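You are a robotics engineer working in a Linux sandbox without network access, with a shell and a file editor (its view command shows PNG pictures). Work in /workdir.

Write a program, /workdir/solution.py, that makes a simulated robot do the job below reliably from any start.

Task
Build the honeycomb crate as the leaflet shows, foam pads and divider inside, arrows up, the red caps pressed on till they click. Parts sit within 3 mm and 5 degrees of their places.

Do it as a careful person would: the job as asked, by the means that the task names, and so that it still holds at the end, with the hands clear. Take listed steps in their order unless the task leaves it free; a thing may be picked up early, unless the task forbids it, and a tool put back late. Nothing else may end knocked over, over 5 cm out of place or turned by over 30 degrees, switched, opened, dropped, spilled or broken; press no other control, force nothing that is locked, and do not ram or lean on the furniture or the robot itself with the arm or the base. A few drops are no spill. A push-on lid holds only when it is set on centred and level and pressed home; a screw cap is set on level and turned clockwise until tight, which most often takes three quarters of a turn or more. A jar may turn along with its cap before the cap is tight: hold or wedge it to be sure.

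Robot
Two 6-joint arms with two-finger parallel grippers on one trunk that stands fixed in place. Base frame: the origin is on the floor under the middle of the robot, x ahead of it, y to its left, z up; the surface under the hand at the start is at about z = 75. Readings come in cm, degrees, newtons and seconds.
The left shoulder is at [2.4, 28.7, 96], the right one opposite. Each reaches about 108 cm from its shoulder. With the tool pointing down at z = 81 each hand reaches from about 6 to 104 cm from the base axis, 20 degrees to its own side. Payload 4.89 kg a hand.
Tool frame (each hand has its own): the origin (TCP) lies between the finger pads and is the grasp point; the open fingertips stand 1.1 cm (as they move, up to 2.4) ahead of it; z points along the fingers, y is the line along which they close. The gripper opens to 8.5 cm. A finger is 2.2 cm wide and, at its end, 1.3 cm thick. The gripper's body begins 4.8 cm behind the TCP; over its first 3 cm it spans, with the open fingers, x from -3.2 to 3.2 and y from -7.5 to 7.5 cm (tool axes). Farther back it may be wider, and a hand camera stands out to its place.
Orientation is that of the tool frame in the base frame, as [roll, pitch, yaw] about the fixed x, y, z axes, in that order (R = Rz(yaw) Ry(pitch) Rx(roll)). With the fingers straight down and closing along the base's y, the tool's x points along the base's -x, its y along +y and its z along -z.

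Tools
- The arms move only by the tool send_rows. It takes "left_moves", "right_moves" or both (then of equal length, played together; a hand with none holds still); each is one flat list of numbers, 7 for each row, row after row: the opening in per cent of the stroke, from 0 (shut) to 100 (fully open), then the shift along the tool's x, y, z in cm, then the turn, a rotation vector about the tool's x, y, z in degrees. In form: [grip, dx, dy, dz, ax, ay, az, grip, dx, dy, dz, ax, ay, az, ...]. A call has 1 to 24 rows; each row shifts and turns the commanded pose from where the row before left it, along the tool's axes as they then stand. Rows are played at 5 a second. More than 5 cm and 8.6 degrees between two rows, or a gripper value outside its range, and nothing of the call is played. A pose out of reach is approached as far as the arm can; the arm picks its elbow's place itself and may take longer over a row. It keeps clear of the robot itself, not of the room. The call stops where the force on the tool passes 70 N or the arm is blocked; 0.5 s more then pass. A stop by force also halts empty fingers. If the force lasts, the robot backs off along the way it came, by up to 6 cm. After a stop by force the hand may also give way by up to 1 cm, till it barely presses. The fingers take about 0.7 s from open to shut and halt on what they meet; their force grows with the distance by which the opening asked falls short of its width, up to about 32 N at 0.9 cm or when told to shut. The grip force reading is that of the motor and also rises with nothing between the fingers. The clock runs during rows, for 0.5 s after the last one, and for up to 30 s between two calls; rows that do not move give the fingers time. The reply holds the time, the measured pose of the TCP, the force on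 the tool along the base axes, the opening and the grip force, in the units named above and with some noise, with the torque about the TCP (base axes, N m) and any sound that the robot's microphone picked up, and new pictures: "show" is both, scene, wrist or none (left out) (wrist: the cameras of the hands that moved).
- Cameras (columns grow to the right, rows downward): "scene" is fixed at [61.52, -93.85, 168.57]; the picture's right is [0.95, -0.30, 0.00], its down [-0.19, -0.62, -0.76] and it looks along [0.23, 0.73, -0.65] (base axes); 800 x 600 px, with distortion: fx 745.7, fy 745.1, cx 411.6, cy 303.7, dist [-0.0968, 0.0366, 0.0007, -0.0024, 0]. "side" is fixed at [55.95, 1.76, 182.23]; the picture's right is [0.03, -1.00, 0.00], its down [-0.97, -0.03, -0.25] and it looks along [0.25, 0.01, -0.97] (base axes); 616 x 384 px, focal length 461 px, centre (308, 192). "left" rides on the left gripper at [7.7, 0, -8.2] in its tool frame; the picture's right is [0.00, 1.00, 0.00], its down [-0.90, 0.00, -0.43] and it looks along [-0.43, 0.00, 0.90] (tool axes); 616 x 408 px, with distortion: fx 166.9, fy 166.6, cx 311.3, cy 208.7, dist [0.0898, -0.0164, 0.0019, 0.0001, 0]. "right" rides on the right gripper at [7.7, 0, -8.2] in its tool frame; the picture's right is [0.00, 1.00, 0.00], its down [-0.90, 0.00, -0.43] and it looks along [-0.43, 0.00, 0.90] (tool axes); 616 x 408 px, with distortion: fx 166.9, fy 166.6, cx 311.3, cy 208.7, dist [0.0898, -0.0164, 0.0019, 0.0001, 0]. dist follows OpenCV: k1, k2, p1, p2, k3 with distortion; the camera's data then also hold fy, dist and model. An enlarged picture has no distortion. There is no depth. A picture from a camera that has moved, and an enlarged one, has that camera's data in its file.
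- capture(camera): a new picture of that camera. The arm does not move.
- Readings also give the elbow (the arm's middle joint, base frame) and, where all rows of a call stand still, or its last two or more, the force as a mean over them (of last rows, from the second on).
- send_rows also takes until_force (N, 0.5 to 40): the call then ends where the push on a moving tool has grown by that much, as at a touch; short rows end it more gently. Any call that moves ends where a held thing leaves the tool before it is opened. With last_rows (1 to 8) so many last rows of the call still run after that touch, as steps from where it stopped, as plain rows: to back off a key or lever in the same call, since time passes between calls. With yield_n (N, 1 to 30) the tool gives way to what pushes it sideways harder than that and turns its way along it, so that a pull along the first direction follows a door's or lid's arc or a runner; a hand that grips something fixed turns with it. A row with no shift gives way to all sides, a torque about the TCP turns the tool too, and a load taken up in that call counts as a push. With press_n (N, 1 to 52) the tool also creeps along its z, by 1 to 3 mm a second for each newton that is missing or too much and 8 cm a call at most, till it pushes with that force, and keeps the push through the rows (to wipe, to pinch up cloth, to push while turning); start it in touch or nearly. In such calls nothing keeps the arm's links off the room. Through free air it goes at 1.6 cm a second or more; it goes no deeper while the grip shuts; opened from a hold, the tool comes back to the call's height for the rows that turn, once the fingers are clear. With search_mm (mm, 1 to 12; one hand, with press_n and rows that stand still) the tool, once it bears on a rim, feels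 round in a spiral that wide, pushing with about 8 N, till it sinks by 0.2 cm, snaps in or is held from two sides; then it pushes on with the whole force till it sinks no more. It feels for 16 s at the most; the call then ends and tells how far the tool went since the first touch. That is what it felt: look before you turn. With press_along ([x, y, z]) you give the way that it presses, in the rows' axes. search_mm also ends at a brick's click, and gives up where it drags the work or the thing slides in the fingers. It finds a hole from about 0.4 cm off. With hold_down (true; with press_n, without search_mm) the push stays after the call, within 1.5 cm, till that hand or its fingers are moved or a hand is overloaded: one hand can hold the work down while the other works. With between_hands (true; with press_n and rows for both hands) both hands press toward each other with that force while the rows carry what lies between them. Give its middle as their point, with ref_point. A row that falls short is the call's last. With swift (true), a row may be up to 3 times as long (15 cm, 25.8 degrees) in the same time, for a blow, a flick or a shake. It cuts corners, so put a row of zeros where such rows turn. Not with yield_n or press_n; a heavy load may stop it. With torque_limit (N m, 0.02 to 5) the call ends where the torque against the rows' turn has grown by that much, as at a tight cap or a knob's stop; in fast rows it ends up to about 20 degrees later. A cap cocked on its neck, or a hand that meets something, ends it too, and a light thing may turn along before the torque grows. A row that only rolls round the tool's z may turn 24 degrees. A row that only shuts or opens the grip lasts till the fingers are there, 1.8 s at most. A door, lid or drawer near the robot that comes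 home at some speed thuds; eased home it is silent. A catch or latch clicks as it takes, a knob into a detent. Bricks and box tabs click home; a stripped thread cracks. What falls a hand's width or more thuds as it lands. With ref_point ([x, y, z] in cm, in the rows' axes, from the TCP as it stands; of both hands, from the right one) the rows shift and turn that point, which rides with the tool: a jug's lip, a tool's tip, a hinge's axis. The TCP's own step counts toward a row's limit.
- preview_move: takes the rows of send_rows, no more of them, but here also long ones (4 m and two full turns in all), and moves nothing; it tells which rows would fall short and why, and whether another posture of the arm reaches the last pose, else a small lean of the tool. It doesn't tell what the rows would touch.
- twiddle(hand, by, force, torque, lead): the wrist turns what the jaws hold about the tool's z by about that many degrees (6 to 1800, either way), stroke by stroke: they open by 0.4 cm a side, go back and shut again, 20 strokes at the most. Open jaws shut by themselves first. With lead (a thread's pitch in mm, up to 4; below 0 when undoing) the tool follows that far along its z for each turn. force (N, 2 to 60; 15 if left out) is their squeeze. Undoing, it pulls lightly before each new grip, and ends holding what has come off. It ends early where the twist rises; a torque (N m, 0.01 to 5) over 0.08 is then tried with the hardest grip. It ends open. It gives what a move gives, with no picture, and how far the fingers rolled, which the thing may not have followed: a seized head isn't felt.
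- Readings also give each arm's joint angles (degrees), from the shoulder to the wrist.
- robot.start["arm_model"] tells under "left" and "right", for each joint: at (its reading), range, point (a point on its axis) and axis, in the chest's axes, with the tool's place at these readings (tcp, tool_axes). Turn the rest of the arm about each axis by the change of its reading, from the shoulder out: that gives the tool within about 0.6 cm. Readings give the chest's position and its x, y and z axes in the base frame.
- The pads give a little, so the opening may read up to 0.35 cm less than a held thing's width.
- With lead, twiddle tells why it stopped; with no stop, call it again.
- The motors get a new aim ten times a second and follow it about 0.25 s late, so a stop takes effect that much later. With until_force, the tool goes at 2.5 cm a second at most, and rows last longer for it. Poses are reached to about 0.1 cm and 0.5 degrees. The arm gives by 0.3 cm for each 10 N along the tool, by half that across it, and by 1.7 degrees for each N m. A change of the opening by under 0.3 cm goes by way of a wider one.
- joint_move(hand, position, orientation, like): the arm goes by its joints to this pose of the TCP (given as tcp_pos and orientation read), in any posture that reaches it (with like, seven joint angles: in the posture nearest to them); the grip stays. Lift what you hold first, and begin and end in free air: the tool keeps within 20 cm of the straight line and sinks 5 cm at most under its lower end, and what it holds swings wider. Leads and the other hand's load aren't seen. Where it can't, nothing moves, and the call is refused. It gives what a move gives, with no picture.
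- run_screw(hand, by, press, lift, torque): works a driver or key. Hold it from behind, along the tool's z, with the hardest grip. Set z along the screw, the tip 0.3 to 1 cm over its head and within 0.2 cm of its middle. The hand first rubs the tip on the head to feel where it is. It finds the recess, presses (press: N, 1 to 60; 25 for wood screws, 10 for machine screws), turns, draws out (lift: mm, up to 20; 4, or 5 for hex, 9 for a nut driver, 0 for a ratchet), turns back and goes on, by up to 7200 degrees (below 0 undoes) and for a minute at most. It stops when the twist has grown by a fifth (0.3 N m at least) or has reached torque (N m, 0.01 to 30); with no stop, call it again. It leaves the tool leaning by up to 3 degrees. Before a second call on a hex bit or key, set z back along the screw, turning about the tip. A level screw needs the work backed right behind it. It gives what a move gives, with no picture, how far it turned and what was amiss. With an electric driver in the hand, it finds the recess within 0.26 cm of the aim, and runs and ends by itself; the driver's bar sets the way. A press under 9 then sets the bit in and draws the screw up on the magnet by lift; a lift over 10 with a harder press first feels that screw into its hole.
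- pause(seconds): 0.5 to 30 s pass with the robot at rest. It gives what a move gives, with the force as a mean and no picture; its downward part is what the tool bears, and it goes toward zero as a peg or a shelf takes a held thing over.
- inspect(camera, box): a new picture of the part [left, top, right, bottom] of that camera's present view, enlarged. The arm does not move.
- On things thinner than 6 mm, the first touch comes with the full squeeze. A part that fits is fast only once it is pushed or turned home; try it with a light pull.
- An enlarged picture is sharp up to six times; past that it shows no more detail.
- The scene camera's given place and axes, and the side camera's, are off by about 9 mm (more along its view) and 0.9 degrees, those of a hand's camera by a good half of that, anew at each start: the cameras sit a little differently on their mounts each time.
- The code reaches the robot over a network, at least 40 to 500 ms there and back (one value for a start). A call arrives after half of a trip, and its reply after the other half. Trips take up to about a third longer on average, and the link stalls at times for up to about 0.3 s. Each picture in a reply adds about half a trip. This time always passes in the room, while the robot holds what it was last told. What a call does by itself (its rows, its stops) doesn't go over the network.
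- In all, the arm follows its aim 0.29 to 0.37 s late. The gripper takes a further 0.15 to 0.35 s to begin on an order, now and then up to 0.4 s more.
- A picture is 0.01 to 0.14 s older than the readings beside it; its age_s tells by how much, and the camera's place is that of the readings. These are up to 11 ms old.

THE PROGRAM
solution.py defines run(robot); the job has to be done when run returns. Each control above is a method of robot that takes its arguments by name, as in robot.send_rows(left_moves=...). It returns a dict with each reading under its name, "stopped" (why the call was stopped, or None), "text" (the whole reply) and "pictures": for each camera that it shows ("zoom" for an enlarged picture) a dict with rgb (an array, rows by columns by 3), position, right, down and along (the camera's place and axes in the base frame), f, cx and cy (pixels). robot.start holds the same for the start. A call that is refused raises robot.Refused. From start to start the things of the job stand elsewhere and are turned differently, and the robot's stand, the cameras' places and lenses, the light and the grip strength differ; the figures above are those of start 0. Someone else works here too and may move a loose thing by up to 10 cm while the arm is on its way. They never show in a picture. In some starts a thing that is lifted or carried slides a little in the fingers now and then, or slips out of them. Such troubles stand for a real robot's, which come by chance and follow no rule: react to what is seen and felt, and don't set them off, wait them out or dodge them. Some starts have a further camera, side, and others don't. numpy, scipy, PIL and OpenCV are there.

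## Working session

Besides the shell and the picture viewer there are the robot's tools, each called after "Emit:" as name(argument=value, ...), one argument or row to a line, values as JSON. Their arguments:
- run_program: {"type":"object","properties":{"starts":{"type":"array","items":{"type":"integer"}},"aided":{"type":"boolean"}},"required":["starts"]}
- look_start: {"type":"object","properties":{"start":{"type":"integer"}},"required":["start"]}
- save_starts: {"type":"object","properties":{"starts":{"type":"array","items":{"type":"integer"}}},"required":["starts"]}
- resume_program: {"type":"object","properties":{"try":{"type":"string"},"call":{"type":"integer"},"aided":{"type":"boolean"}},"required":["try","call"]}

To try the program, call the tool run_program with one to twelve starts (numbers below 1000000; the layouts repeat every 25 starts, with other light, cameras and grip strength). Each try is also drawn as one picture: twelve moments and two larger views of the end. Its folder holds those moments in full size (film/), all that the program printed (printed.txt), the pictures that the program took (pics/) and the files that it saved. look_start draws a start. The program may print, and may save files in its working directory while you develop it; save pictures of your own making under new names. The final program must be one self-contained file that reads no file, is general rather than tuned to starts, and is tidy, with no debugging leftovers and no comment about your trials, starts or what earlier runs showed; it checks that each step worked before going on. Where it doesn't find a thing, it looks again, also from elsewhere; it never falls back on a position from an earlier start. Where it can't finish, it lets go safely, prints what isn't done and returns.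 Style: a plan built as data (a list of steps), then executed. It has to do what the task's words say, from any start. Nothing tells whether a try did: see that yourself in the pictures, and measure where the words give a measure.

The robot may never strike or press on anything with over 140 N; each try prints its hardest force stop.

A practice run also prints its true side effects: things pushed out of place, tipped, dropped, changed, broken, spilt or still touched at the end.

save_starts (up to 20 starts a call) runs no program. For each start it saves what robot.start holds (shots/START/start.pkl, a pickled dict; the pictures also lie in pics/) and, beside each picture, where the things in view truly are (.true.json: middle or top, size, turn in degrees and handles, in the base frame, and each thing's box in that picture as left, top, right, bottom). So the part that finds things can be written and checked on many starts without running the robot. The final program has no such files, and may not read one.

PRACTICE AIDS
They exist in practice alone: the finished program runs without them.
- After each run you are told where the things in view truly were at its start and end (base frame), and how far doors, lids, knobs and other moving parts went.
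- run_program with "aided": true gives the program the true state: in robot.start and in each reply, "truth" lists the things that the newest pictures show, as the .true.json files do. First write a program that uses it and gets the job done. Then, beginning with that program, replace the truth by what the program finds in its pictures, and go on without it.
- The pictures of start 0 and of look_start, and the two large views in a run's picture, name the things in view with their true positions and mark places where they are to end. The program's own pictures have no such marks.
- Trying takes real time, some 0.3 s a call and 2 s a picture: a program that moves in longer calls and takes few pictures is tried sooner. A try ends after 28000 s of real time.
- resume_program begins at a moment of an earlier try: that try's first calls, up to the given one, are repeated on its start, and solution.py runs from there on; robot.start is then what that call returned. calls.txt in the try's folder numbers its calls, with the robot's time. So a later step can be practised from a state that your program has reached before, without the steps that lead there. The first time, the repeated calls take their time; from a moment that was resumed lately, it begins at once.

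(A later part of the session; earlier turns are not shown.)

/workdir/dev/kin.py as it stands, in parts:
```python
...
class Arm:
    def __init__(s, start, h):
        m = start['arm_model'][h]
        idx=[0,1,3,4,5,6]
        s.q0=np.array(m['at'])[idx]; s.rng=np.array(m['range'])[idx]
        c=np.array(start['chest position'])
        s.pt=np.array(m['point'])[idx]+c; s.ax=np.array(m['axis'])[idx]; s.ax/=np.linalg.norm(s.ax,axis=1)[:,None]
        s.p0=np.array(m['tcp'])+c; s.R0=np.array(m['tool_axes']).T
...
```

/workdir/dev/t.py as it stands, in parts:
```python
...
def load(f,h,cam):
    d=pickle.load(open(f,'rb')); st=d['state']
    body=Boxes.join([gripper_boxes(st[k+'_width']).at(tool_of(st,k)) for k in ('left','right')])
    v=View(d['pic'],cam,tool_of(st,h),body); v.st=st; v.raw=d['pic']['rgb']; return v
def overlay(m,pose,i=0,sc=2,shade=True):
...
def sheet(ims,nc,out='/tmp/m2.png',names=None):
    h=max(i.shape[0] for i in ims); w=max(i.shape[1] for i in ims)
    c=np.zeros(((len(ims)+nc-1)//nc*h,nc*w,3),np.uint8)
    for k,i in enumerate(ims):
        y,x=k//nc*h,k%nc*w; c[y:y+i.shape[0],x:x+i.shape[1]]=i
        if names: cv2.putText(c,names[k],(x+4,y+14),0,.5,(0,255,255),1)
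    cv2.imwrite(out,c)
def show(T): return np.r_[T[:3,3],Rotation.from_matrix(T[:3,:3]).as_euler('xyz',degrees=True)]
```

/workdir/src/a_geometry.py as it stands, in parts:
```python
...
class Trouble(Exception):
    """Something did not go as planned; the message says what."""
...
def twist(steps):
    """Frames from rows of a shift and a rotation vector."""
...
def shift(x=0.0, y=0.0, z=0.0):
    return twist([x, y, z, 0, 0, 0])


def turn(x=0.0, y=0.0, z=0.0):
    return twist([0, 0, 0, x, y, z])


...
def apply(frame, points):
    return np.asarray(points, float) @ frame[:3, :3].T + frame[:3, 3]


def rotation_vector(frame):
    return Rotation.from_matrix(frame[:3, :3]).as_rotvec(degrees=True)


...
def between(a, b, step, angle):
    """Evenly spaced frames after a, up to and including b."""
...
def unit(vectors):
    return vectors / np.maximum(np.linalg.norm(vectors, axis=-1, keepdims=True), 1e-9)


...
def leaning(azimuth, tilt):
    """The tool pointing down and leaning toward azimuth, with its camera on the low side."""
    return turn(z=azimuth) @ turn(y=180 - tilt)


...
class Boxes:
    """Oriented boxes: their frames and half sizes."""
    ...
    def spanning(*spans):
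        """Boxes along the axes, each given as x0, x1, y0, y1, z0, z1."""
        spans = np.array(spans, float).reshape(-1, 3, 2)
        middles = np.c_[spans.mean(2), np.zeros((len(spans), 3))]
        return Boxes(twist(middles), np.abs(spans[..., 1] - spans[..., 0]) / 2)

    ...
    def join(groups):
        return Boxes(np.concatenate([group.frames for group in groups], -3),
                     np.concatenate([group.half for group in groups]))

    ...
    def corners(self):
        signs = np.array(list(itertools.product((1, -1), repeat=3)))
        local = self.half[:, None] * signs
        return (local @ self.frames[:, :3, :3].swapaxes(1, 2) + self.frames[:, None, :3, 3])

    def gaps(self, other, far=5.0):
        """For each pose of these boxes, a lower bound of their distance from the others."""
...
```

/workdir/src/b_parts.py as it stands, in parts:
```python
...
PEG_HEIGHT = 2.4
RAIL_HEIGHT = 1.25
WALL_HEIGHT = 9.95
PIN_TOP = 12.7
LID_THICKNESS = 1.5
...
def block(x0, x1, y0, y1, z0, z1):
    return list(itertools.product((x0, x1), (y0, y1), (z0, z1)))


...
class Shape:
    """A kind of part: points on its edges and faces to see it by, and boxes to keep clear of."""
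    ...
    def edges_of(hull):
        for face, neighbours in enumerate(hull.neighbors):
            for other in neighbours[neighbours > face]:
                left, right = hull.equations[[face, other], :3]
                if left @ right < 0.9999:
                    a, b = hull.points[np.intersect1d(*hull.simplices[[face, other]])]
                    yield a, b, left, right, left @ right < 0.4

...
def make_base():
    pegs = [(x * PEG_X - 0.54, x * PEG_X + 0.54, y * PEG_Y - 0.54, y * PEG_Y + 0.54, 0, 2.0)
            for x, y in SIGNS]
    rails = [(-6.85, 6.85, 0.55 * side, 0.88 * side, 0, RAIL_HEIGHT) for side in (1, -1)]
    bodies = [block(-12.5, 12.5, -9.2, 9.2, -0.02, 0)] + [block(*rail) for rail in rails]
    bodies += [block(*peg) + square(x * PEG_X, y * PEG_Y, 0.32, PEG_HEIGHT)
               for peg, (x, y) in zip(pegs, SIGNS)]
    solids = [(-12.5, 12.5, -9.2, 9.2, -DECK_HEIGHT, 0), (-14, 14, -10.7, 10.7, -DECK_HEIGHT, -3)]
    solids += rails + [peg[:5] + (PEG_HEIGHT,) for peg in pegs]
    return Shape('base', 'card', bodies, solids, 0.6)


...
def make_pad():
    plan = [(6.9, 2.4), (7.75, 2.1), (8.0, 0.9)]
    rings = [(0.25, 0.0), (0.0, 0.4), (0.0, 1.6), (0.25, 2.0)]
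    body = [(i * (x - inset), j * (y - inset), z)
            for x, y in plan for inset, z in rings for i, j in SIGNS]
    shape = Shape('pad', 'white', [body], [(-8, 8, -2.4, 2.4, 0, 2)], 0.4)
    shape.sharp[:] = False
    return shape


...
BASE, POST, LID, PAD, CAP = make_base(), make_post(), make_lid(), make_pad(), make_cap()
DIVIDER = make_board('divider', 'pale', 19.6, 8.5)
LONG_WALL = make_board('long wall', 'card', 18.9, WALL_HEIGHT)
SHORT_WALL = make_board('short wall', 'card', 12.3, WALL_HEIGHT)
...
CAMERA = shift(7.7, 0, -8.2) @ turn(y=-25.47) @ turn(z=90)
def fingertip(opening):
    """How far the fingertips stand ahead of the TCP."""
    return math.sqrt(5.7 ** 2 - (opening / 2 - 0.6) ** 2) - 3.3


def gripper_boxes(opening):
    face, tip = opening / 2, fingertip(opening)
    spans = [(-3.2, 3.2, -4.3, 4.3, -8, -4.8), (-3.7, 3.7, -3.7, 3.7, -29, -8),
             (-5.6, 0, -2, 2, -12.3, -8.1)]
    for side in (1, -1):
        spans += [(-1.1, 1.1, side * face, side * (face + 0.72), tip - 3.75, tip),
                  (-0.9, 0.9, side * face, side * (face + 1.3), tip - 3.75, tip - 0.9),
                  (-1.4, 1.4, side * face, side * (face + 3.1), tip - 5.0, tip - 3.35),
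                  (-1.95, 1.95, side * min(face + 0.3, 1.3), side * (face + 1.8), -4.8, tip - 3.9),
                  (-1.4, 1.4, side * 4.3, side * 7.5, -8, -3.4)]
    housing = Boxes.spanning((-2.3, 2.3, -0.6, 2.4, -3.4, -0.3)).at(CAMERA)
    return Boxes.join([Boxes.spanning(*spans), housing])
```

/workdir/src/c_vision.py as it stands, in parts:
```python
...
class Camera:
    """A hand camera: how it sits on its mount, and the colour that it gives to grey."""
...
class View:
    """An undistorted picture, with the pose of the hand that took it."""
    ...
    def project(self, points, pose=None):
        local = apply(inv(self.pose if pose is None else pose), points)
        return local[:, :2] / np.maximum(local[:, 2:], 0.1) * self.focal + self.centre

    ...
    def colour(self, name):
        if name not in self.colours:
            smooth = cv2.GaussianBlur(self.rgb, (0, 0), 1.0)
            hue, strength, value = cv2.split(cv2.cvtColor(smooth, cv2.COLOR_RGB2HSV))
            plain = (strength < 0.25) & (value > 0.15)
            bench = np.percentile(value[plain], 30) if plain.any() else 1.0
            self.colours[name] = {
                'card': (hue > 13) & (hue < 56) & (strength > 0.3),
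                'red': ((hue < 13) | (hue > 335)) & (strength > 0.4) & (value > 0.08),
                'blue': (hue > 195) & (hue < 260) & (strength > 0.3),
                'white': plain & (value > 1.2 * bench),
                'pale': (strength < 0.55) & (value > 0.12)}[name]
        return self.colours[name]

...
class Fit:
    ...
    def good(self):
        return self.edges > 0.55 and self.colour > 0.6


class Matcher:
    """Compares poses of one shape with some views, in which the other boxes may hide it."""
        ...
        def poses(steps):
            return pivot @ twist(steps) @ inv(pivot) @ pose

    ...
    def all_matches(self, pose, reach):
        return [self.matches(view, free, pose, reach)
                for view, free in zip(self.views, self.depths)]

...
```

View /tmp/m2.png

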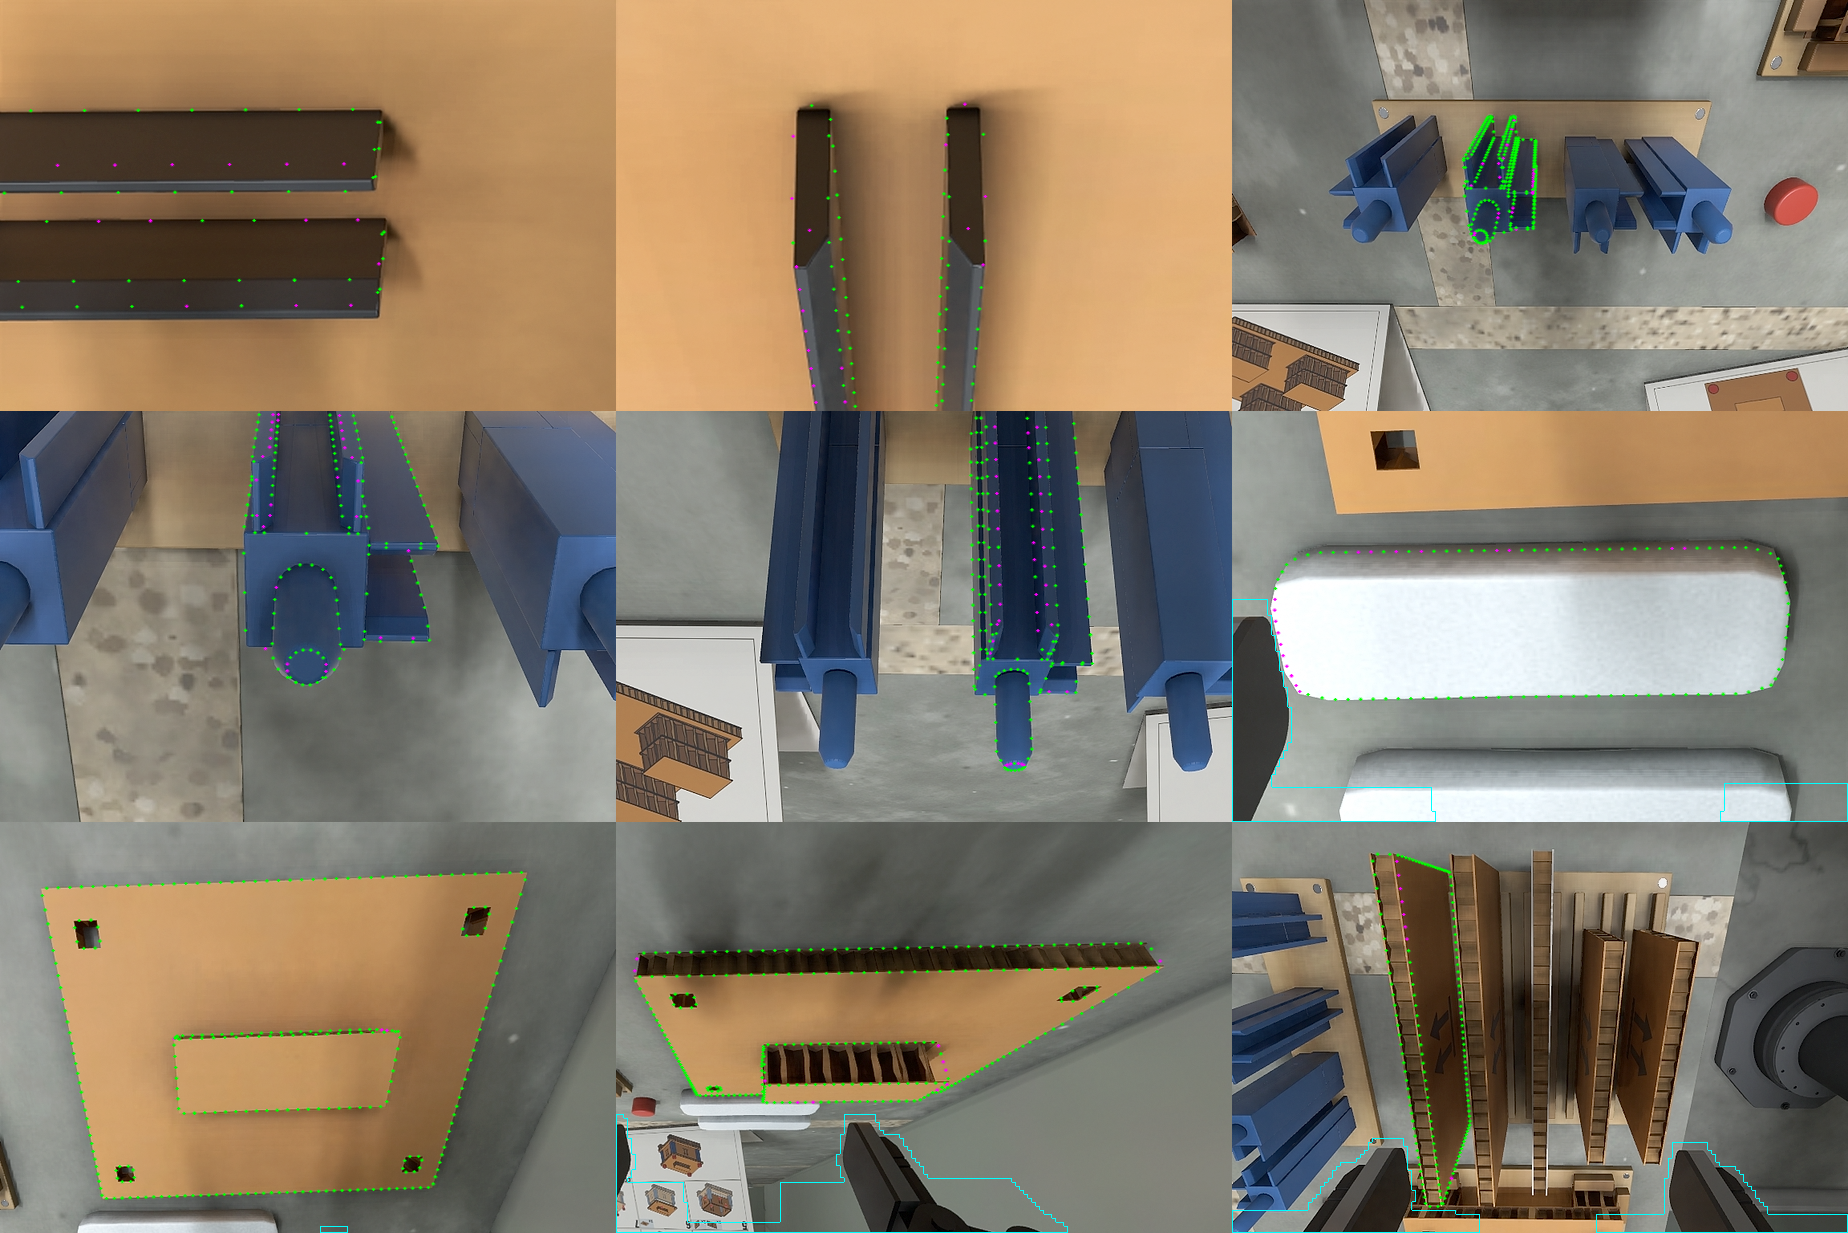

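```bash
cd /workdir; cat >> dev/t.py <<'E'
def geofit(make,x0,sets,reaches=(8,5,3,2,2),prior=1.):
    """make(x)->list of convex bodies with stable vertex order; sets=[(views,pose)]"""
    x=np.array(x0,float)
    for reach in reaches:
        sh=make(x); V0=np.concatenate([h.points for h in sh.hulls]); data=[]
        # express each sample as a blend of its edge's two vertices
        E=[]; off=0
        for h in sh.hulls:
            for a,b,*_ in Shape.edges_of(h):
                ia=off+np.argmin(np.linalg.norm(h.points-a,axis=1)); ib=off+np.argmin(np.linalg.norm(h.points-b,axis=1)); E.append((ia,ib))
            off+=len(h.points)
        E=np.array(E); A,B=V0[E[:,0]],V0[E[:,1]]
        for views,pose in sets:
            m=Matcher(sh,views)
            for v,(p,e,n,c) in zip(views,m.all_matches(pose,reach)):
                t=(((p[:,None]-A)*(B-A)).sum(2)/((B-A)**2).sum(1)).clip(0,1)
                k=np.linalg.norm(A+t[...,None]*(B-A)-p[:,None],axis=2).argmin(1)
                data.append((v,pose,E[k],t[np.arange(len(p)),k][:,None],e,n))
        def res(y):
            V=np.concatenate([h.points for h in make(y).hulls])
            return np.concatenate([((v.project(apply(pose,V[k[:,0]]*(1-t)+V[k[:,1]]*t))-e)*n).sum(1) for v,pose,k,t,e,n in data]+[(y-x0)*prior])
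        r=least_squares(res,x,loss='cauchy',f_scale=reach/3,diff_step=1e-4,max_nfev=10); x=r.x
        print(x,len(r.fun),np.median(np.abs(r.fun)).round(2))
    return x
cams={h:Camera(e) for h,e in pickle.load(open('/workdir/dev/cams0.pkl','rb')).items()}
def L(n,run='007'):
    f=f'runs/{run}_start0/{n}.pkl'
    d=pickle.load(open(f,'rb')); pos=np.array(d['pic']['position'])
    h=min(('left','right'),key=lambda h:np.linalg.norm(np.array(d['state'][h+'_tcp_pos'])-pos))
    return load(f,h,cams[h])
E
cat > /tmp/a.py <<'E'
exec(open('dev/t.py').read())
def rails(x):
    i,o,sh,top,ti,l=x
    return Shape('r','card',[[(e*l,s*y,z) for e in (1,-1) for y,z in ((i,0),(o,0),(o,top),(ti,top),(i,sh))] for s in (1,-1)],[(0,1,0,1,0,1)],.15)
B=shift(75.2,4,80.3)@turn(z=90)
vs=[L('rail_a'),L('rail_b')]+[L(f'cal_{h}{i}','006') for h in ('left','right') for i in (3,4)]
x=geofit(rails,[.55,.88,1.2,1.5,.78,7.0],[(vs,B)])
m=Matcher(rails(x),vs); ims=[overlay(m,B,i,1) for i in range(3)]
def pad(x):
    a,b,c,d,w,l,z0,z1=x
    s=Shape('p','white',[[(i*u,j*v,z) for u,v in ((a,w),(b,c),(l,d)) for z in (z0,z1) for i,j in SIGNS]],[(0,1,0,1,0,1)],.2); s.sharp[:]=False; return s
P=shift(89,31,75)@turn(z=90)
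vs=[L('pad_a'),L('leaf2','005')]
x=geofit(pad,[6.8,7.7,2.1,1.1,2.4,8,0,2],[(vs[:1],P)],prior=3)
m=Matcher(pad(x),vs); ims+=[overlay(m,P,0,1)]
Q=shift(97.9,31.8,75)@turn(z=89); ims+=[overlay(m,Q,1,1)]
v=L('pad0_hold','010'); m=Matcher(pad(x),[v]); T=v.tool.copy(); 
f=m.fit(shift(78.9,4,83.3)@turn(z=90),(1,1,1,3,3,3)); print(show(f.pose),f.edges,f.colour); ims+=[overlay(m,f.pose,0,1)]
sheet(ims,3)
E
python3 /tmp/a.py
```

```text
[0.56  0.837 1.346 1.601 0.814 7.024] 2531 0.52
[0.564 0.834 1.343 1.606 0.82  7.029] 2556 0.52
[0.569 0.829 1.322 1.614 0.837 7.032] 2530 0.46
[0.57  0.844 1.311 1.619 0.822 7.034] 2496 0.38
[0.571 0.832 1.303 1.613 0.827 7.034] 2492 0.44
[6.872 7.647 2.107 1.146 2.386 7.945 0.131 1.912] 213 0.48
[6.918 7.647 2.104 1.184 2.414 7.938 0.188 1.883] 218 0.52
[6.905 7.652 2.133 1.205 2.436 7.944 0.225 1.859] 220 0.47
[6.882 7.648 2.164 1.208 2.447 7.952 0.244 1.848] 220 0.39
[6.837 7.635 2.215 1.213 2.458 7.955 0.262 1.835] 215 0.39
[78.968  4.232 83.695 -1.212  0.421 90.342] 0.9347826086956522 0.6
```

View /tmp/m2.png

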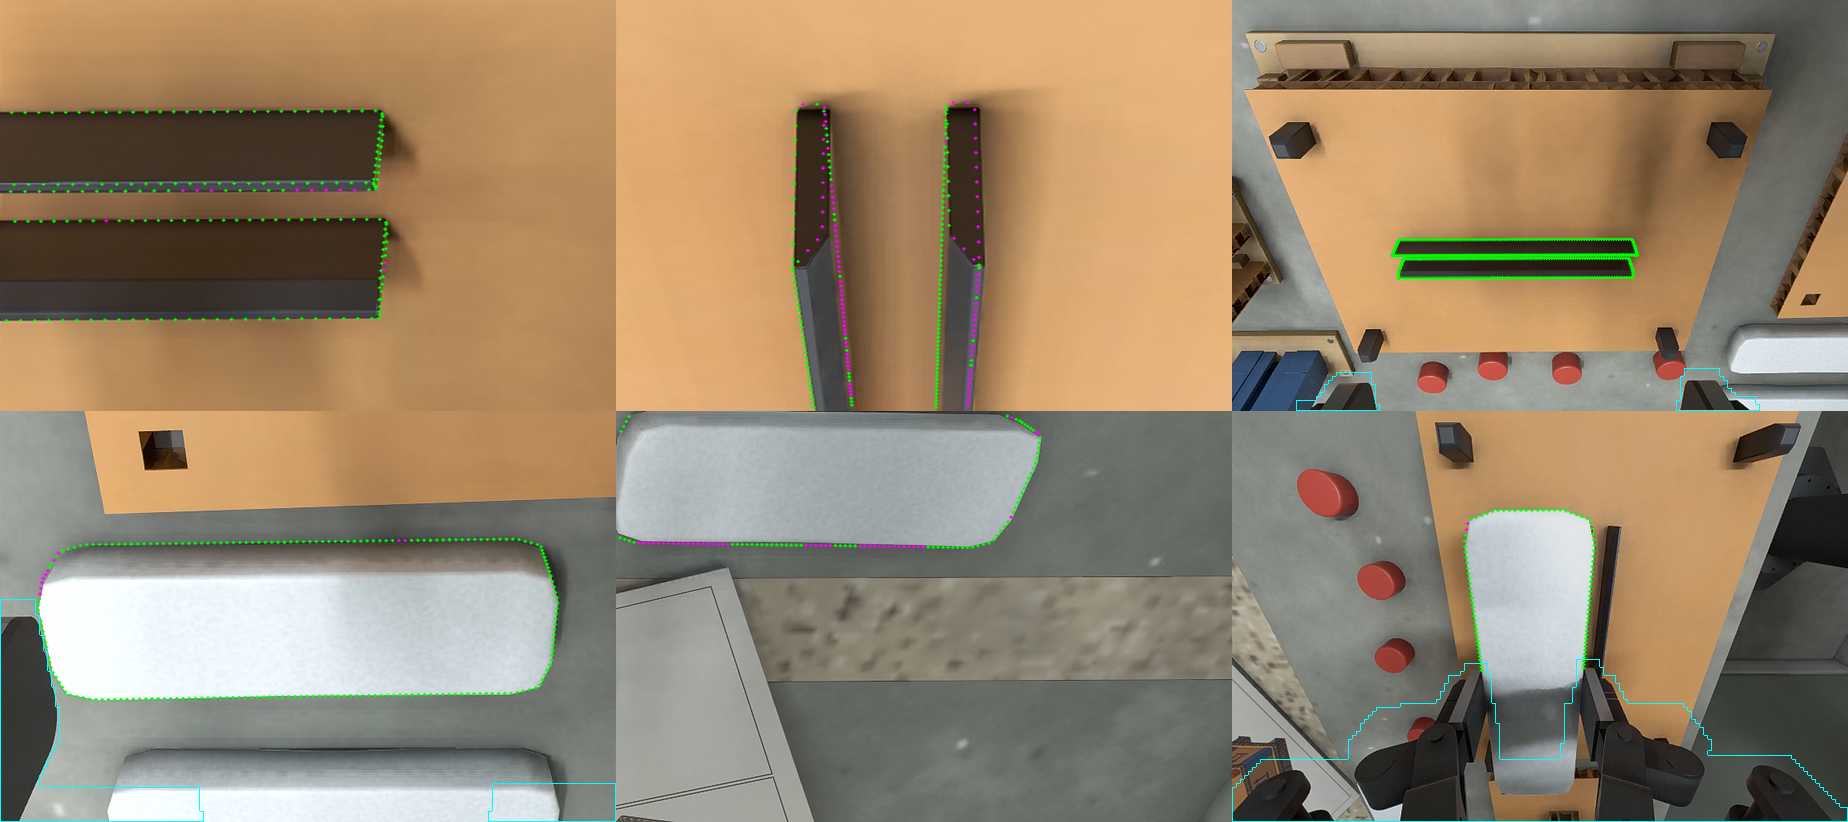

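```bash
cd /workdir; grep -h -A2 "CHK there white" runs/011_start*/printed.txt runs/010_start0/printed.txt runs/009*/printed.txt| grep home; cat >> dev/t.py <<'E'
def wire(v,boxes,im=None,sc=1,col=(0,255,255)):
    if im is None:
        im=(np.clip(v.rgb,0,1)**.5*255).astype(np.uint8)[:,:,::-1].copy(); im=cv2.resize(im,None,fx=sc,fy=sc,interpolation=cv2.INTER_CUBIC)
    for c in boxes.corners():
        loc=apply(inv(v.pose),c); q=(v.project(c)+.5)*sc-.5
        for i in range(8):
            for b in (1,2,4):
                if not i&b and min(loc[i,2],loc[i|b,2])>.5: cv2.line(im,tuple(int(x) for x in q[i]),tuple(int(x) for x in q[i|b]),col,1,cv2.LINE_AA)
    return im
E
cat > /tmp/a.py <<'E'
exec(open('dev/t.py').read())
ims=[]
for n,r in (('grip0','007'),('grip60','007'),('grip100','007'),('gripside','007'),('post0_hold','010'),('pad0_hold','010')):
    v=L(n,r); b=v.body; keep=np.array([(f[:3,3]-v.tool[:3,3])@v.tool[:3,1]>-.1 or np.linalg.norm(f[:3,3]-v.tool[:3,3])>14 for f in b.frames])
    ims.append(wire(v,Boxes(b.frames[keep],b.half[keep])))
sheet(ims,3)
E
python3 /tmp/a.py
```

```text
 home [-0.09 -0.12 -0.01] [-1.3 -1.4  5.8] [-0.07  0.03  0.01]
 home [-0.1  -0.1  -0.04] [-2.4 -0.5  7.1] [-0.05  0.11  0.03]
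 home [ 0.04 -0.   -0.02] [ 0.4 -0.2  3.8] [-0.05  0.02  0.04]
 home [-0.01 -0.04  0.02] [-1.4 -0.9  5.1] [-0.05  0.08  0.02]
 home [ 0.1  -0.02  0.01] [-0.6 -0.3  3.9] [-0.02  0.03  0.02]
 home [ 0.06 -0.04 -0.01] [-0.9 -1.   5.5] [-0.06  0.06 -0.02]
```

View /tmp/m2.png

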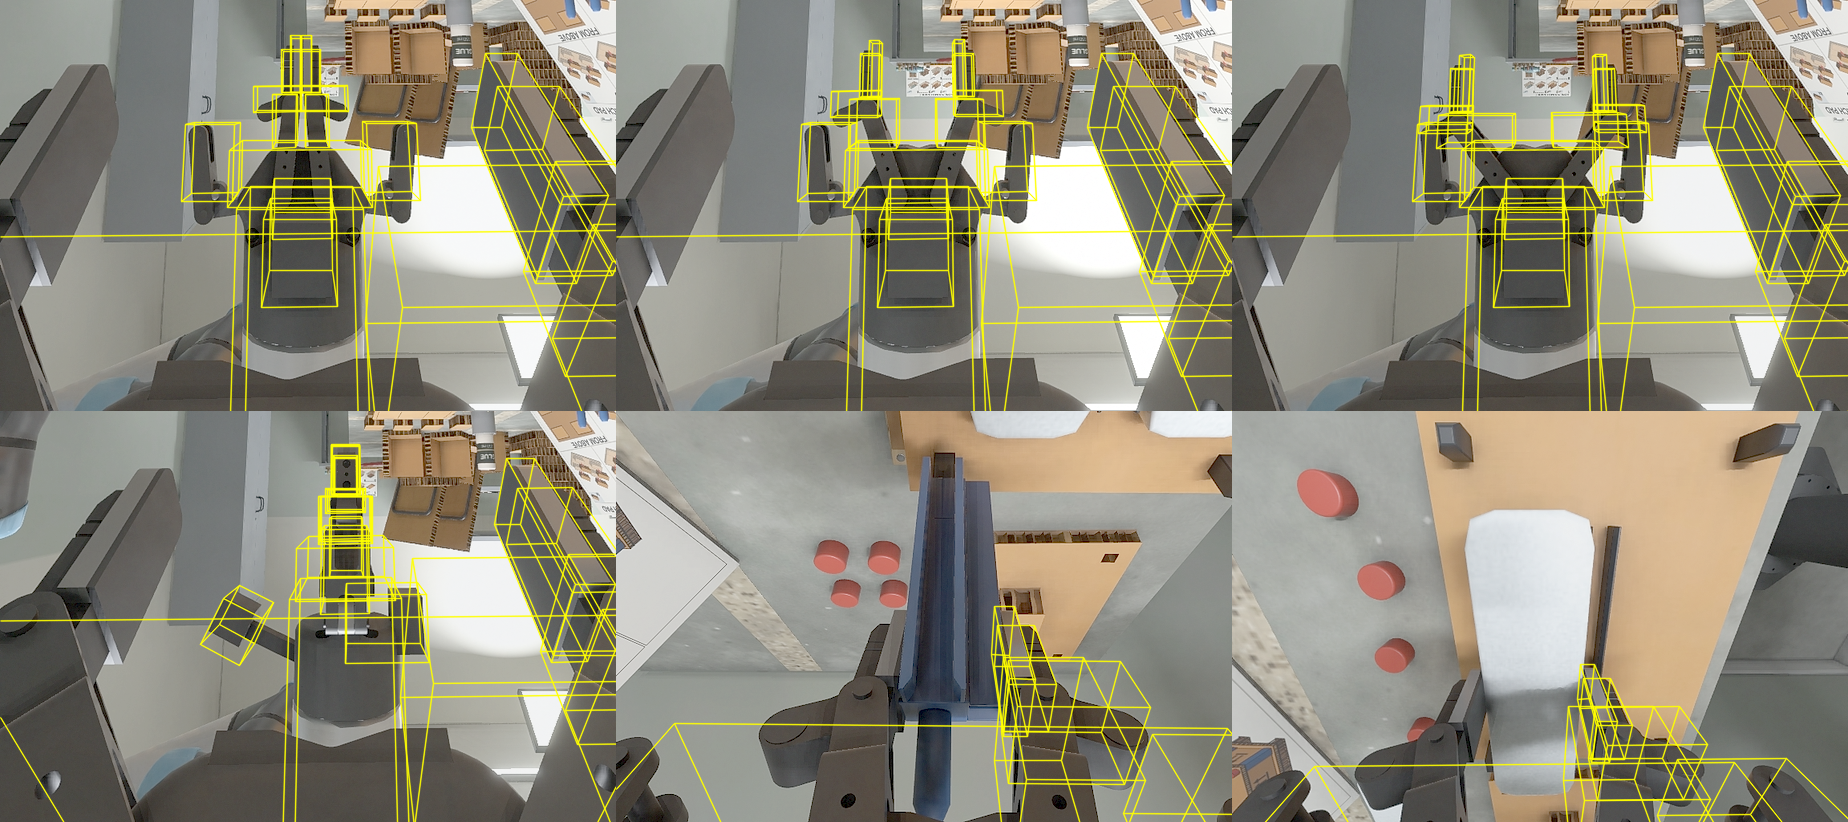

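```bash
cd /workdir; python3 - <<'E'
p='src/b_parts.py'; s=open(p).read()
s=s.replace("RAIL_HEIGHT = 1.25","RAIL_HEIGHT = 1.6")
s=s.replace("""    rails = [(-6.85, 6.85, 0.55 * side, 0.88 * side, 0, RAIL_HEIGHT) for side in (1, -1)]
    bodies = [block(-12.5, 12.5, -9.2, 9.2, -0.02, 0)] + [block(*rail) for rail in rails]
""","""    rails = [(-7, 7, 0.57 * side, 0.86 * side, 0, 1.25) for side in (1, -1)]
    bodies = [block(-12.5, 12.5, -9.2, 9.2, -0.02, 0)]
    bodies += [block(*rail) + block(-7, 7, 0.94 * rail[3], rail[3], 0, RAIL_HEIGHT)
               for rail in rails]
""")
s=s.replace("""    plan = [(6.9, 2.4), (7.75, 2.1), (8.0, 0.9)]
    rings = [(0.25, 0.0), (0.0, 0.4), (0.0, 1.6), (0.25, 2.0)]""","""    plan = [(6.85, 2.42), (7.65, 2.18), (7.98, 1.15)]
    rings = [(0.2, 0.0), (0.0, 0.25), (0.0, 1.75), (0.2, 2.0)]""")
a=s.index("def gripper_boxes")
s=s[:a]+'''def gripper_boxes(opening):
    face, tip = opening / 2, fingertip(opening)
    swing = math.degrees(math.asin((face - 0.6) / 5.7))
    finger = Boxes.join([
        Boxes.spanning((-1.1, 1.1, face, face + 0.72, tip - 3.75, tip),
                       (-0.9, 0.9, face, face + 1.3, tip - 3.75, tip - 0.9),
                       (-1.4, 1.4, face, face + 3.1, tip - 5.0, tip - 3.35),
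                       (-1.4, 1.4, 4.3, 7.5, -9, -3.4)),
        Boxes.spanning((-1.8, 1.8, -0.5, 0.6, 0, 6)).at(shift(0, 1.32, -7.2) @ turn(x=-swing))])
    body = Boxes.spanning((-2, 2, -3.4, 3.4, -5.9, -4.8), (-3.2, 3.2, -4.3, 4.3, -8, -5.9),
                          (-3.7, 3.7, -3.7, 3.7, -29, -8), (-5.6, 0, -2, 2, -12.3, -8.1))
    housing = Boxes.spanning((-2.3, 2.3, -1.3, 1.3, -3.2, -0.2)).at(CAMERA)
    return Boxes.join([finger, finger.at(turn(z=180)), body, housing])


'''
open(p,'w').write(s)
p='src/c_vision.py'; s=open(p).read()
s=s.replace("'blue': (hue > 195) & (hue < 260) & (strength > 0.3),","'blue': (hue > 195) & (hue < 270) & (strength > 0.22),")
s=s.replace("self.edges > 0.55 and self.colour > 0.6","self.edges > 0.55 and self.colour > 0.45")
open(p,'w').write(s)
E
cat > src/d_hands.py <<'E'
# ---------------------------------------------------------------- the hands

WIDE = 8.5                  # the gripper's full opening
LENS = np.array([[166.9, 0, 311.3], [0, 166.6, 208.7], [0, 0, 1]])


@dataclass(eq=False)
class Thing:
    shape: Shape
    pose: np.ndarray        # where it is, or last rested
    home: np.ndarray        # where it was at the start
    state: str = 'loose'    # loose, held, lost or built

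    @property
    def boxes(self):
        return self.shape.solids.at(self.pose)

    @property
    def middle(self):
        return apply(self.pose, self.shape.middle)


@dataclass
class Load:
    """A thing in the fingers, and its pose in the tool's frame."""
    thing: Thing
    hold: np.ndarray
    width: float


class Link:
    """The line to the robot: keeps the last readings and what was heard."""

    def __init__(self, robot):
        self.robot, self.readings, self.clicks = robot, robot.start, 0

    def play(self, side, rows, **guards):
        moves = {f'{side}_moves': [float(value) for row in rows for value in row]}
        self.readings = self.robot.send_rows(**moves, **guards)
        sounds = [line for line in self.readings['text'].splitlines() if line.startswith('heard')]
        self.clicks += any(word in line for line in sounds for word in ('snap', 'click'))
        return self.readings['stopped']


class Hand:
    """One arm: what it can reach, the room that it takes, and its moves."""

    def __init__(self, link, side):
        self.link, self.side, self.sign = link, side, 1 if side == 'left' else -1
        self.camera, self.lens, self.load = Camera(), link.readings['pictures'][side], None
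        self.aim, self.grip = self.pose, min(self.opening, WIDE)
        model = link.readings['arm_model'][side]
        points, axes = np.array(model['point']), unit(np.array(model['axis']))
        self.shoulder = points[0] + link.readings['chest position']
        self.upper_arm = np.linalg.norm(np.cross(points[3] - points[1], axes[1]))
        self.forearm = np.linalg.norm(np.cross(points[4] - points[3], axes[1]))
        self.offset = (points[5] - points[0]) @ axes[1]
        self.wrist = abs((points[6] - points[5]) @ axes[5])
        self.length = abs((model['tcp'] - points[5]) @ axes[6])

    @property
    def pose(self):
        pose = shift(*self.link.readings[f'{self.side}_tcp_pos'])
        angles = self.link.readings[f'{self.side}_orientation']
        pose[:3, :3] = Rotation.from_euler('xyz', angles, degrees=True).as_matrix()
        return pose

    @property
    def opening(self):
        return self.link.readings[f'{self.side}_width']

    @property
    def force(self):
        return np.array(self.link.readings[f'{self.side}_ft_force'])

    def knuckles(self, poses):
        """The frames where the first two wrist axes cross: x along the second, y the first."""
        wrist = poses[:, :3, 3] - self.length * poses[:, :3, 2]
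        x, y, _ = (wrist - self.shoulder).T
        bearing = np.arctan2(y, x) - np.arcsin(self.offset / np.maximum(np.hypot(x, y), 20))
        across = np.c_[-np.sin(bearing), np.cos(bearing), 0 * x]
        out = unit(np.cross(poses[:, :3, 2], across))
        frames = np.tile(np.eye(4), (len(poses), 1, 1))
        frames[:, :3] = np.stack([out, across, np.cross(out, across), wrist - self.wrist * out], 2)
        return frames

    def rolls(self, poses):
        out = self.knuckles(poses)[:, :3, 0]
        return np.degrees(np.arctan2((poses[:, :3, 1] * out).sum(1),
                                     -(poses[:, :3, 0] * out).sum(1)))

    def slack(self, poses):
        """How much reach is left at each pose; negative where the arm cannot take it."""
        knuckles = self.knuckles(poses)
        span = np.linalg.norm(np.cross(knuckles[:, :3, 3] - self.shoulder, knuckles[:, :3, 1]),
                              axis=1)
        sideways = np.abs((poses[:, :3, 2] * knuckles[:, :3, 1]).sum(1))
        allowed = (np.abs(self.rolls(poses)) < 166) & (sideways < 0.87) & (span > 25)
        return np.where(allowed, self.upper_arm + self.forearm - 0.5 - span, -9.0)

    def body(self, poses, opening):
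        """The boxes of the gripper, the wrist and the forearm at each pose."""
        knuckles = self.knuckles(poses)
        across = knuckles[:, :3, 1]
        joint = knuckles[:, :3, 3] - self.offset * across
        span = np.linalg.norm(joint - self.shoulder, axis=1, keepdims=True)
        back = (self.shoulder - joint) / span
        cosine = ((span ** 2 + self.forearm ** 2 - self.upper_arm ** 2)
                  / (2 * span * self.forearm)).clip(-1, 1)
        to_elbow = cosine * back + np.sqrt(1 - cosine ** 2) * np.cross(across, back)
        forearms = knuckles.copy()
        forearms[:, :3] = np.stack([to_elbow, across, np.cross(to_elbow, across), joint], 2)
        housings = Boxes.spanning((-6, 10, -4, 4, -4, 4), (-4, 4, 0, 19 * self.sign, -4, 4))
        return Boxes.join([gripper_boxes(opening).at(poses), housings.at(knuckles),
                           Boxes.spanning((0, self.forearm + 5, -5, 5, -5, 5)).at(forearms)])

    @property
    def boxes(self):
        body = self.body(self.pose[None], self.opening)
        return Boxes(body.frames[0], body.half)

    def play(self, rows, **guards):
        """Plays the rows; tells whether they were cut short. Notices a load that is lost."""
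        stopped = None
        for first in range(0, len(rows), 24):
            stopped = self.link.play(self.side, rows[first:first + 24], **guards)
            if stopped:
                self.aim = self.pose
                break
        if self.load and (self.opening < self.load.width - 0.7 or 'left the' in (stopped or '')):
            thing, self.load = self.load.thing, None
            thing.state = 'lost'
            raise Trouble(f'the {thing.shape.name} slipped out of the fingers')
        return bool(stopped)

    def move(self, *waypoints, step=3.0, **guards):
        """Goes straight from waypoint to waypoint; tells whether the move was cut short."""
        self.aim[:3, 3] = self.pose[:3, 3]
        grip, rows = min(100, 100 * self.grip / WIDE), []
        for waypoint in waypoints:
            rows += [[grip, 0, 0, 0, 0, 0, 0]] if rows else []
            for pose in between(self.aim, waypoint, step, 7.0):
                change, self.aim = inv(self.aim) @ pose, pose
                rows.append([grip, *change[:3, 3], *rotation_vector(change)])
        return self.play(rows, **guards)

    def feel(self, *waypoints, force=6):
        """A slow move that ends at a touch; tells whether it did."""
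        return self.move(*waypoints, step=0.5, until_force=force)

    def settle(self, goal, point=(0, 0, 0)):
        """Creeps on till the given point of the tool is where the goal puts it."""
        for _ in range(5):
            error = apply(goal, point) - apply(self.pose, point)
            if np.abs(error).max() < 0.06:
                break
            nudged = goal.copy()
            nudged[:3, 3] = self.pose[:3, 3] + error
            if self.feel(nudged):
                break

    def set_grip(self, opening):
        self.grip = opening
        self.play([[min(100, 100 * opening / WIDE), 0, 0, 0, 0, 0, 0]])

    def picture(self, points, body):
        """An enlarged view of the points, or of all that the camera sees if there are none."""
        size = np.array(self.lens['rgb'].shape[1::-1])
        low, high = np.zeros(2), size
        local = apply(inv(self.pose @ CAMERA @ twist(self.camera.error)), points)
        local = local[local[:, 2] > 1]
        if len(local):
            slopes = (local[:, :2] / local[:, 2:]).clip(-2, 2)
            squared = (slopes ** 2).sum(1, keepdims=True).clip(max=4)
            k1, k2 = self.lens['dist'][:2]
            pixels = slopes * (1 + k1 * squared + k2 * squared ** 2) * self.lens['f']
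            pixels += self.lens['cx'], self.lens['cy']
            low = (pixels.min(0) - 6).clip(0, size - 60)
            high = (pixels.max(0) + 6).clip(low + 60, size)
        reply = self.link.robot.inspect(camera=self.side, box=[int(v) for v in (*low, *high)])
        return View(reply['pictures']['zoom'], self.camera, self.pose, body)


E
sed -i '/^LENS = /d' src/d_hands.py
cat > src/e_grips.py <<'E'
# ---------------------------------------------------------------- ways to hold and to set the parts

@dataclass
class Handling:
    """How a kind of part is held and set in its place."""
    width: float            # between the fingers
    opening: float          # of the fingers around it
    entry: float            # height over its place at which it meets its guides
    tools: np.ndarray       # the tool's poses in the part's frame
    costs: np.ndarray       # how poor each of them is


def handling(shape, width, opening, entry, sites, sides=(0, 180), tilts=range(-20, 61, 5)):
    """Each site is a frame to close on, how far the fingertips pass it, and a cost."""
    tools, costs = [], []
    for (site, depth, cost), side in itertools.product(sites, sides):
        fan = twist([[0, 0, 0, 0, 180 - tilt, 0] for tilt in tilts])
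        tools.append(site @ turn(z=side) @ fan @ shift(z=depth - fingertip(width)))
        costs.append(np.full(len(fan), cost))
    tools, costs = np.concatenate(tools), np.concatenate(costs)
    fits = gripper_boxes(opening).at(tools).gaps(shape.solids) > 0.1
    return Handling(width, opening, entry, tools[fits], costs[fits])


def board_handling(shape, entry):
    sites = [(shift(x, 0, shape.size[2] - depth), 0, 0.06 * abs(x) + 0.8 * (2.8 - depth))
             for x in (0, 1.2, -1.2, 2.4, -2.4, 3.6, -3.6, 5, -5)
             for depth in (2.8, 2.4, 2.0, 1.6, 1.2)]
    return handling(shape, 1.0, 2.0, entry, sites)


HANDLING = {
    PAD: handling(PAD, 4.8, 6.6, RAIL_HEIGHT, [
        (shift(x, 0, z) @ turn(x=roll), 0, 0.1 * abs(x) + 0.05 * abs(roll) + z)
        for x in (0, 2.5, -2.5) for z in (0.8, 1.0, 1.25) for roll in (0, 6, -6, 12, -12)],
        tilts=range(-10, 31, 5)),
    POST: handling(POST, 3.1, 4.8, PEG_HEIGHT, [
        (turn(z=side) @ shift(0, across, z), 1.8, 0.15 * (8.2 - z))
        for side, across in ((0, 0.55), (-90, 0.55)) for z in (8.2, 7.0, 5.5)],
        tilts=range(-120, 121, 5)),
    DIVIDER: board_handling(DIVIDER, RAIL_HEIGHT),
    LONG_WALL: board_handling(LONG_WALL, WALL_HEIGHT),
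    SHORT_WALL: board_handling(SHORT_WALL, WALL_HEIGHT),
    LID: handling(LID, 4.0, 6.2, PIN_TOP - WALL_HEIGHT, [
        (shift(x, 0, z), 0, 0.25 * abs(x) + 0.5 * z)
        for x in (0, 2, -2, 4, -4) for z in (2.1, 2.6)]),
    CAP: handling(CAP, 2.8, 4.6, PIN_TOP - WALL_HEIGHT - LID_THICKNESS, [
        (shift(z=1.0), depth, 2 * (0.7 - depth)) for depth in (0.7, 0.55, 0.4, 0.25, 0.1, -0.05)],
        sides=range(0, 360, 15), tilts=[*range(-10, 51, 5), -135, -90, -45, 90, 135]),
}


@dataclass
class Grasp:
    hand: Hand
    thing: Thing
    tool: np.ndarray        # in the thing's frame
    goal: np.ndarray        # where the thing is to go
    cost: float


def way_up(tools):
    """The most upward direction in which fingers slide off what lies between them."""
    closing = tools[..., :3, 1]
    return unit(UP - closing * closing[..., 2:])


def raised(tools, heights):
    tools = tools.copy()
    tools[..., :3, 3] += way_up(tools) * np.asarray(heights)[..., None]
    return tools


def hovering(tools, shape, poses):
    """The tool poses raised till the fingertips are clear above the part."""
    top = (poses[..., 2:3, :3] @ shape.vertices.T).max((-1, -2)) + poses[..., 2, 3]
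    tips = tools[..., 2, 3] + 2.4 * tools[..., 2, 2] - 1.1 * np.abs(tools[..., 2, 0])
    return raised(tools, top + 2.0 - tips)


def viewpoint(point, azimuth, tilt, distance, above=18):
    """The tool pose whose camera has the point that many degrees above its axis."""
    tool = leaning(azimuth, tilt)
    return shift(*(point - apply(tool @ CAMERA @ turn(x=above), (0, 0, distance)))) @ tool


E
python3 - <<'E'
import time; t=time.time()
exec(open('/workdir/dev/t.py').read())
print(time.time()-t)
for k,h in HANDLING.items(): print(k.name,len(h.tools),len(k.points))
d=pickle.load(open('/workdir/shots/0/start.pkl','rb'))
class R: start=d
lk=Link(R)
for s in ('left','right'):
    h=Hand(lk,s); print(h.shoulder,h.upper_arm,h.forearm,h.offset,h.wrist,h.length,h.slack(h.pose[None]),h.rolls(h.pose[None]),d[s+'_joint angles'])
    b=h.boxes; print(apply(b.frames[-1],[(-b.half[-1][0],0,0),(b.half[-1][0]-5,0,0)]),d[s+'_elbow'])
E
```

```text
3.1429927349090576
pad 810 464
post 492 548
divider 1372 232
long wall 1388 240
short wall 1478 188
lid 302 460
cap 2592 264
[ 6.01 41.99 95.98] 42.50113912149691 39.19926912470695 -13.398206389020851 9.997971487828659 24.20368782166819 [22.072] [-15.205] [15.2, 5.7, 0.0, 87.4, 93.1, 90.0, 15.2]
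[[ 47.876  30.611 136.154]
 [ 10.104  40.877 138.269]] [9.93, 40.23, 138.38]
[  6.01 -42.01  95.98] 42.50080585485459 39.20043236797495 13.399270244328799 9.995745722386571 24.20253797991967 [21.301] [-7.484] [-7.5, 13.0, 0.0, 85.8, 98.8, 90.1, -7.5]
[[ 53.882 -48.299 131.431]
 [ 15.468 -43.252 137.396]] [15.58, -42.74, 137.39]
```

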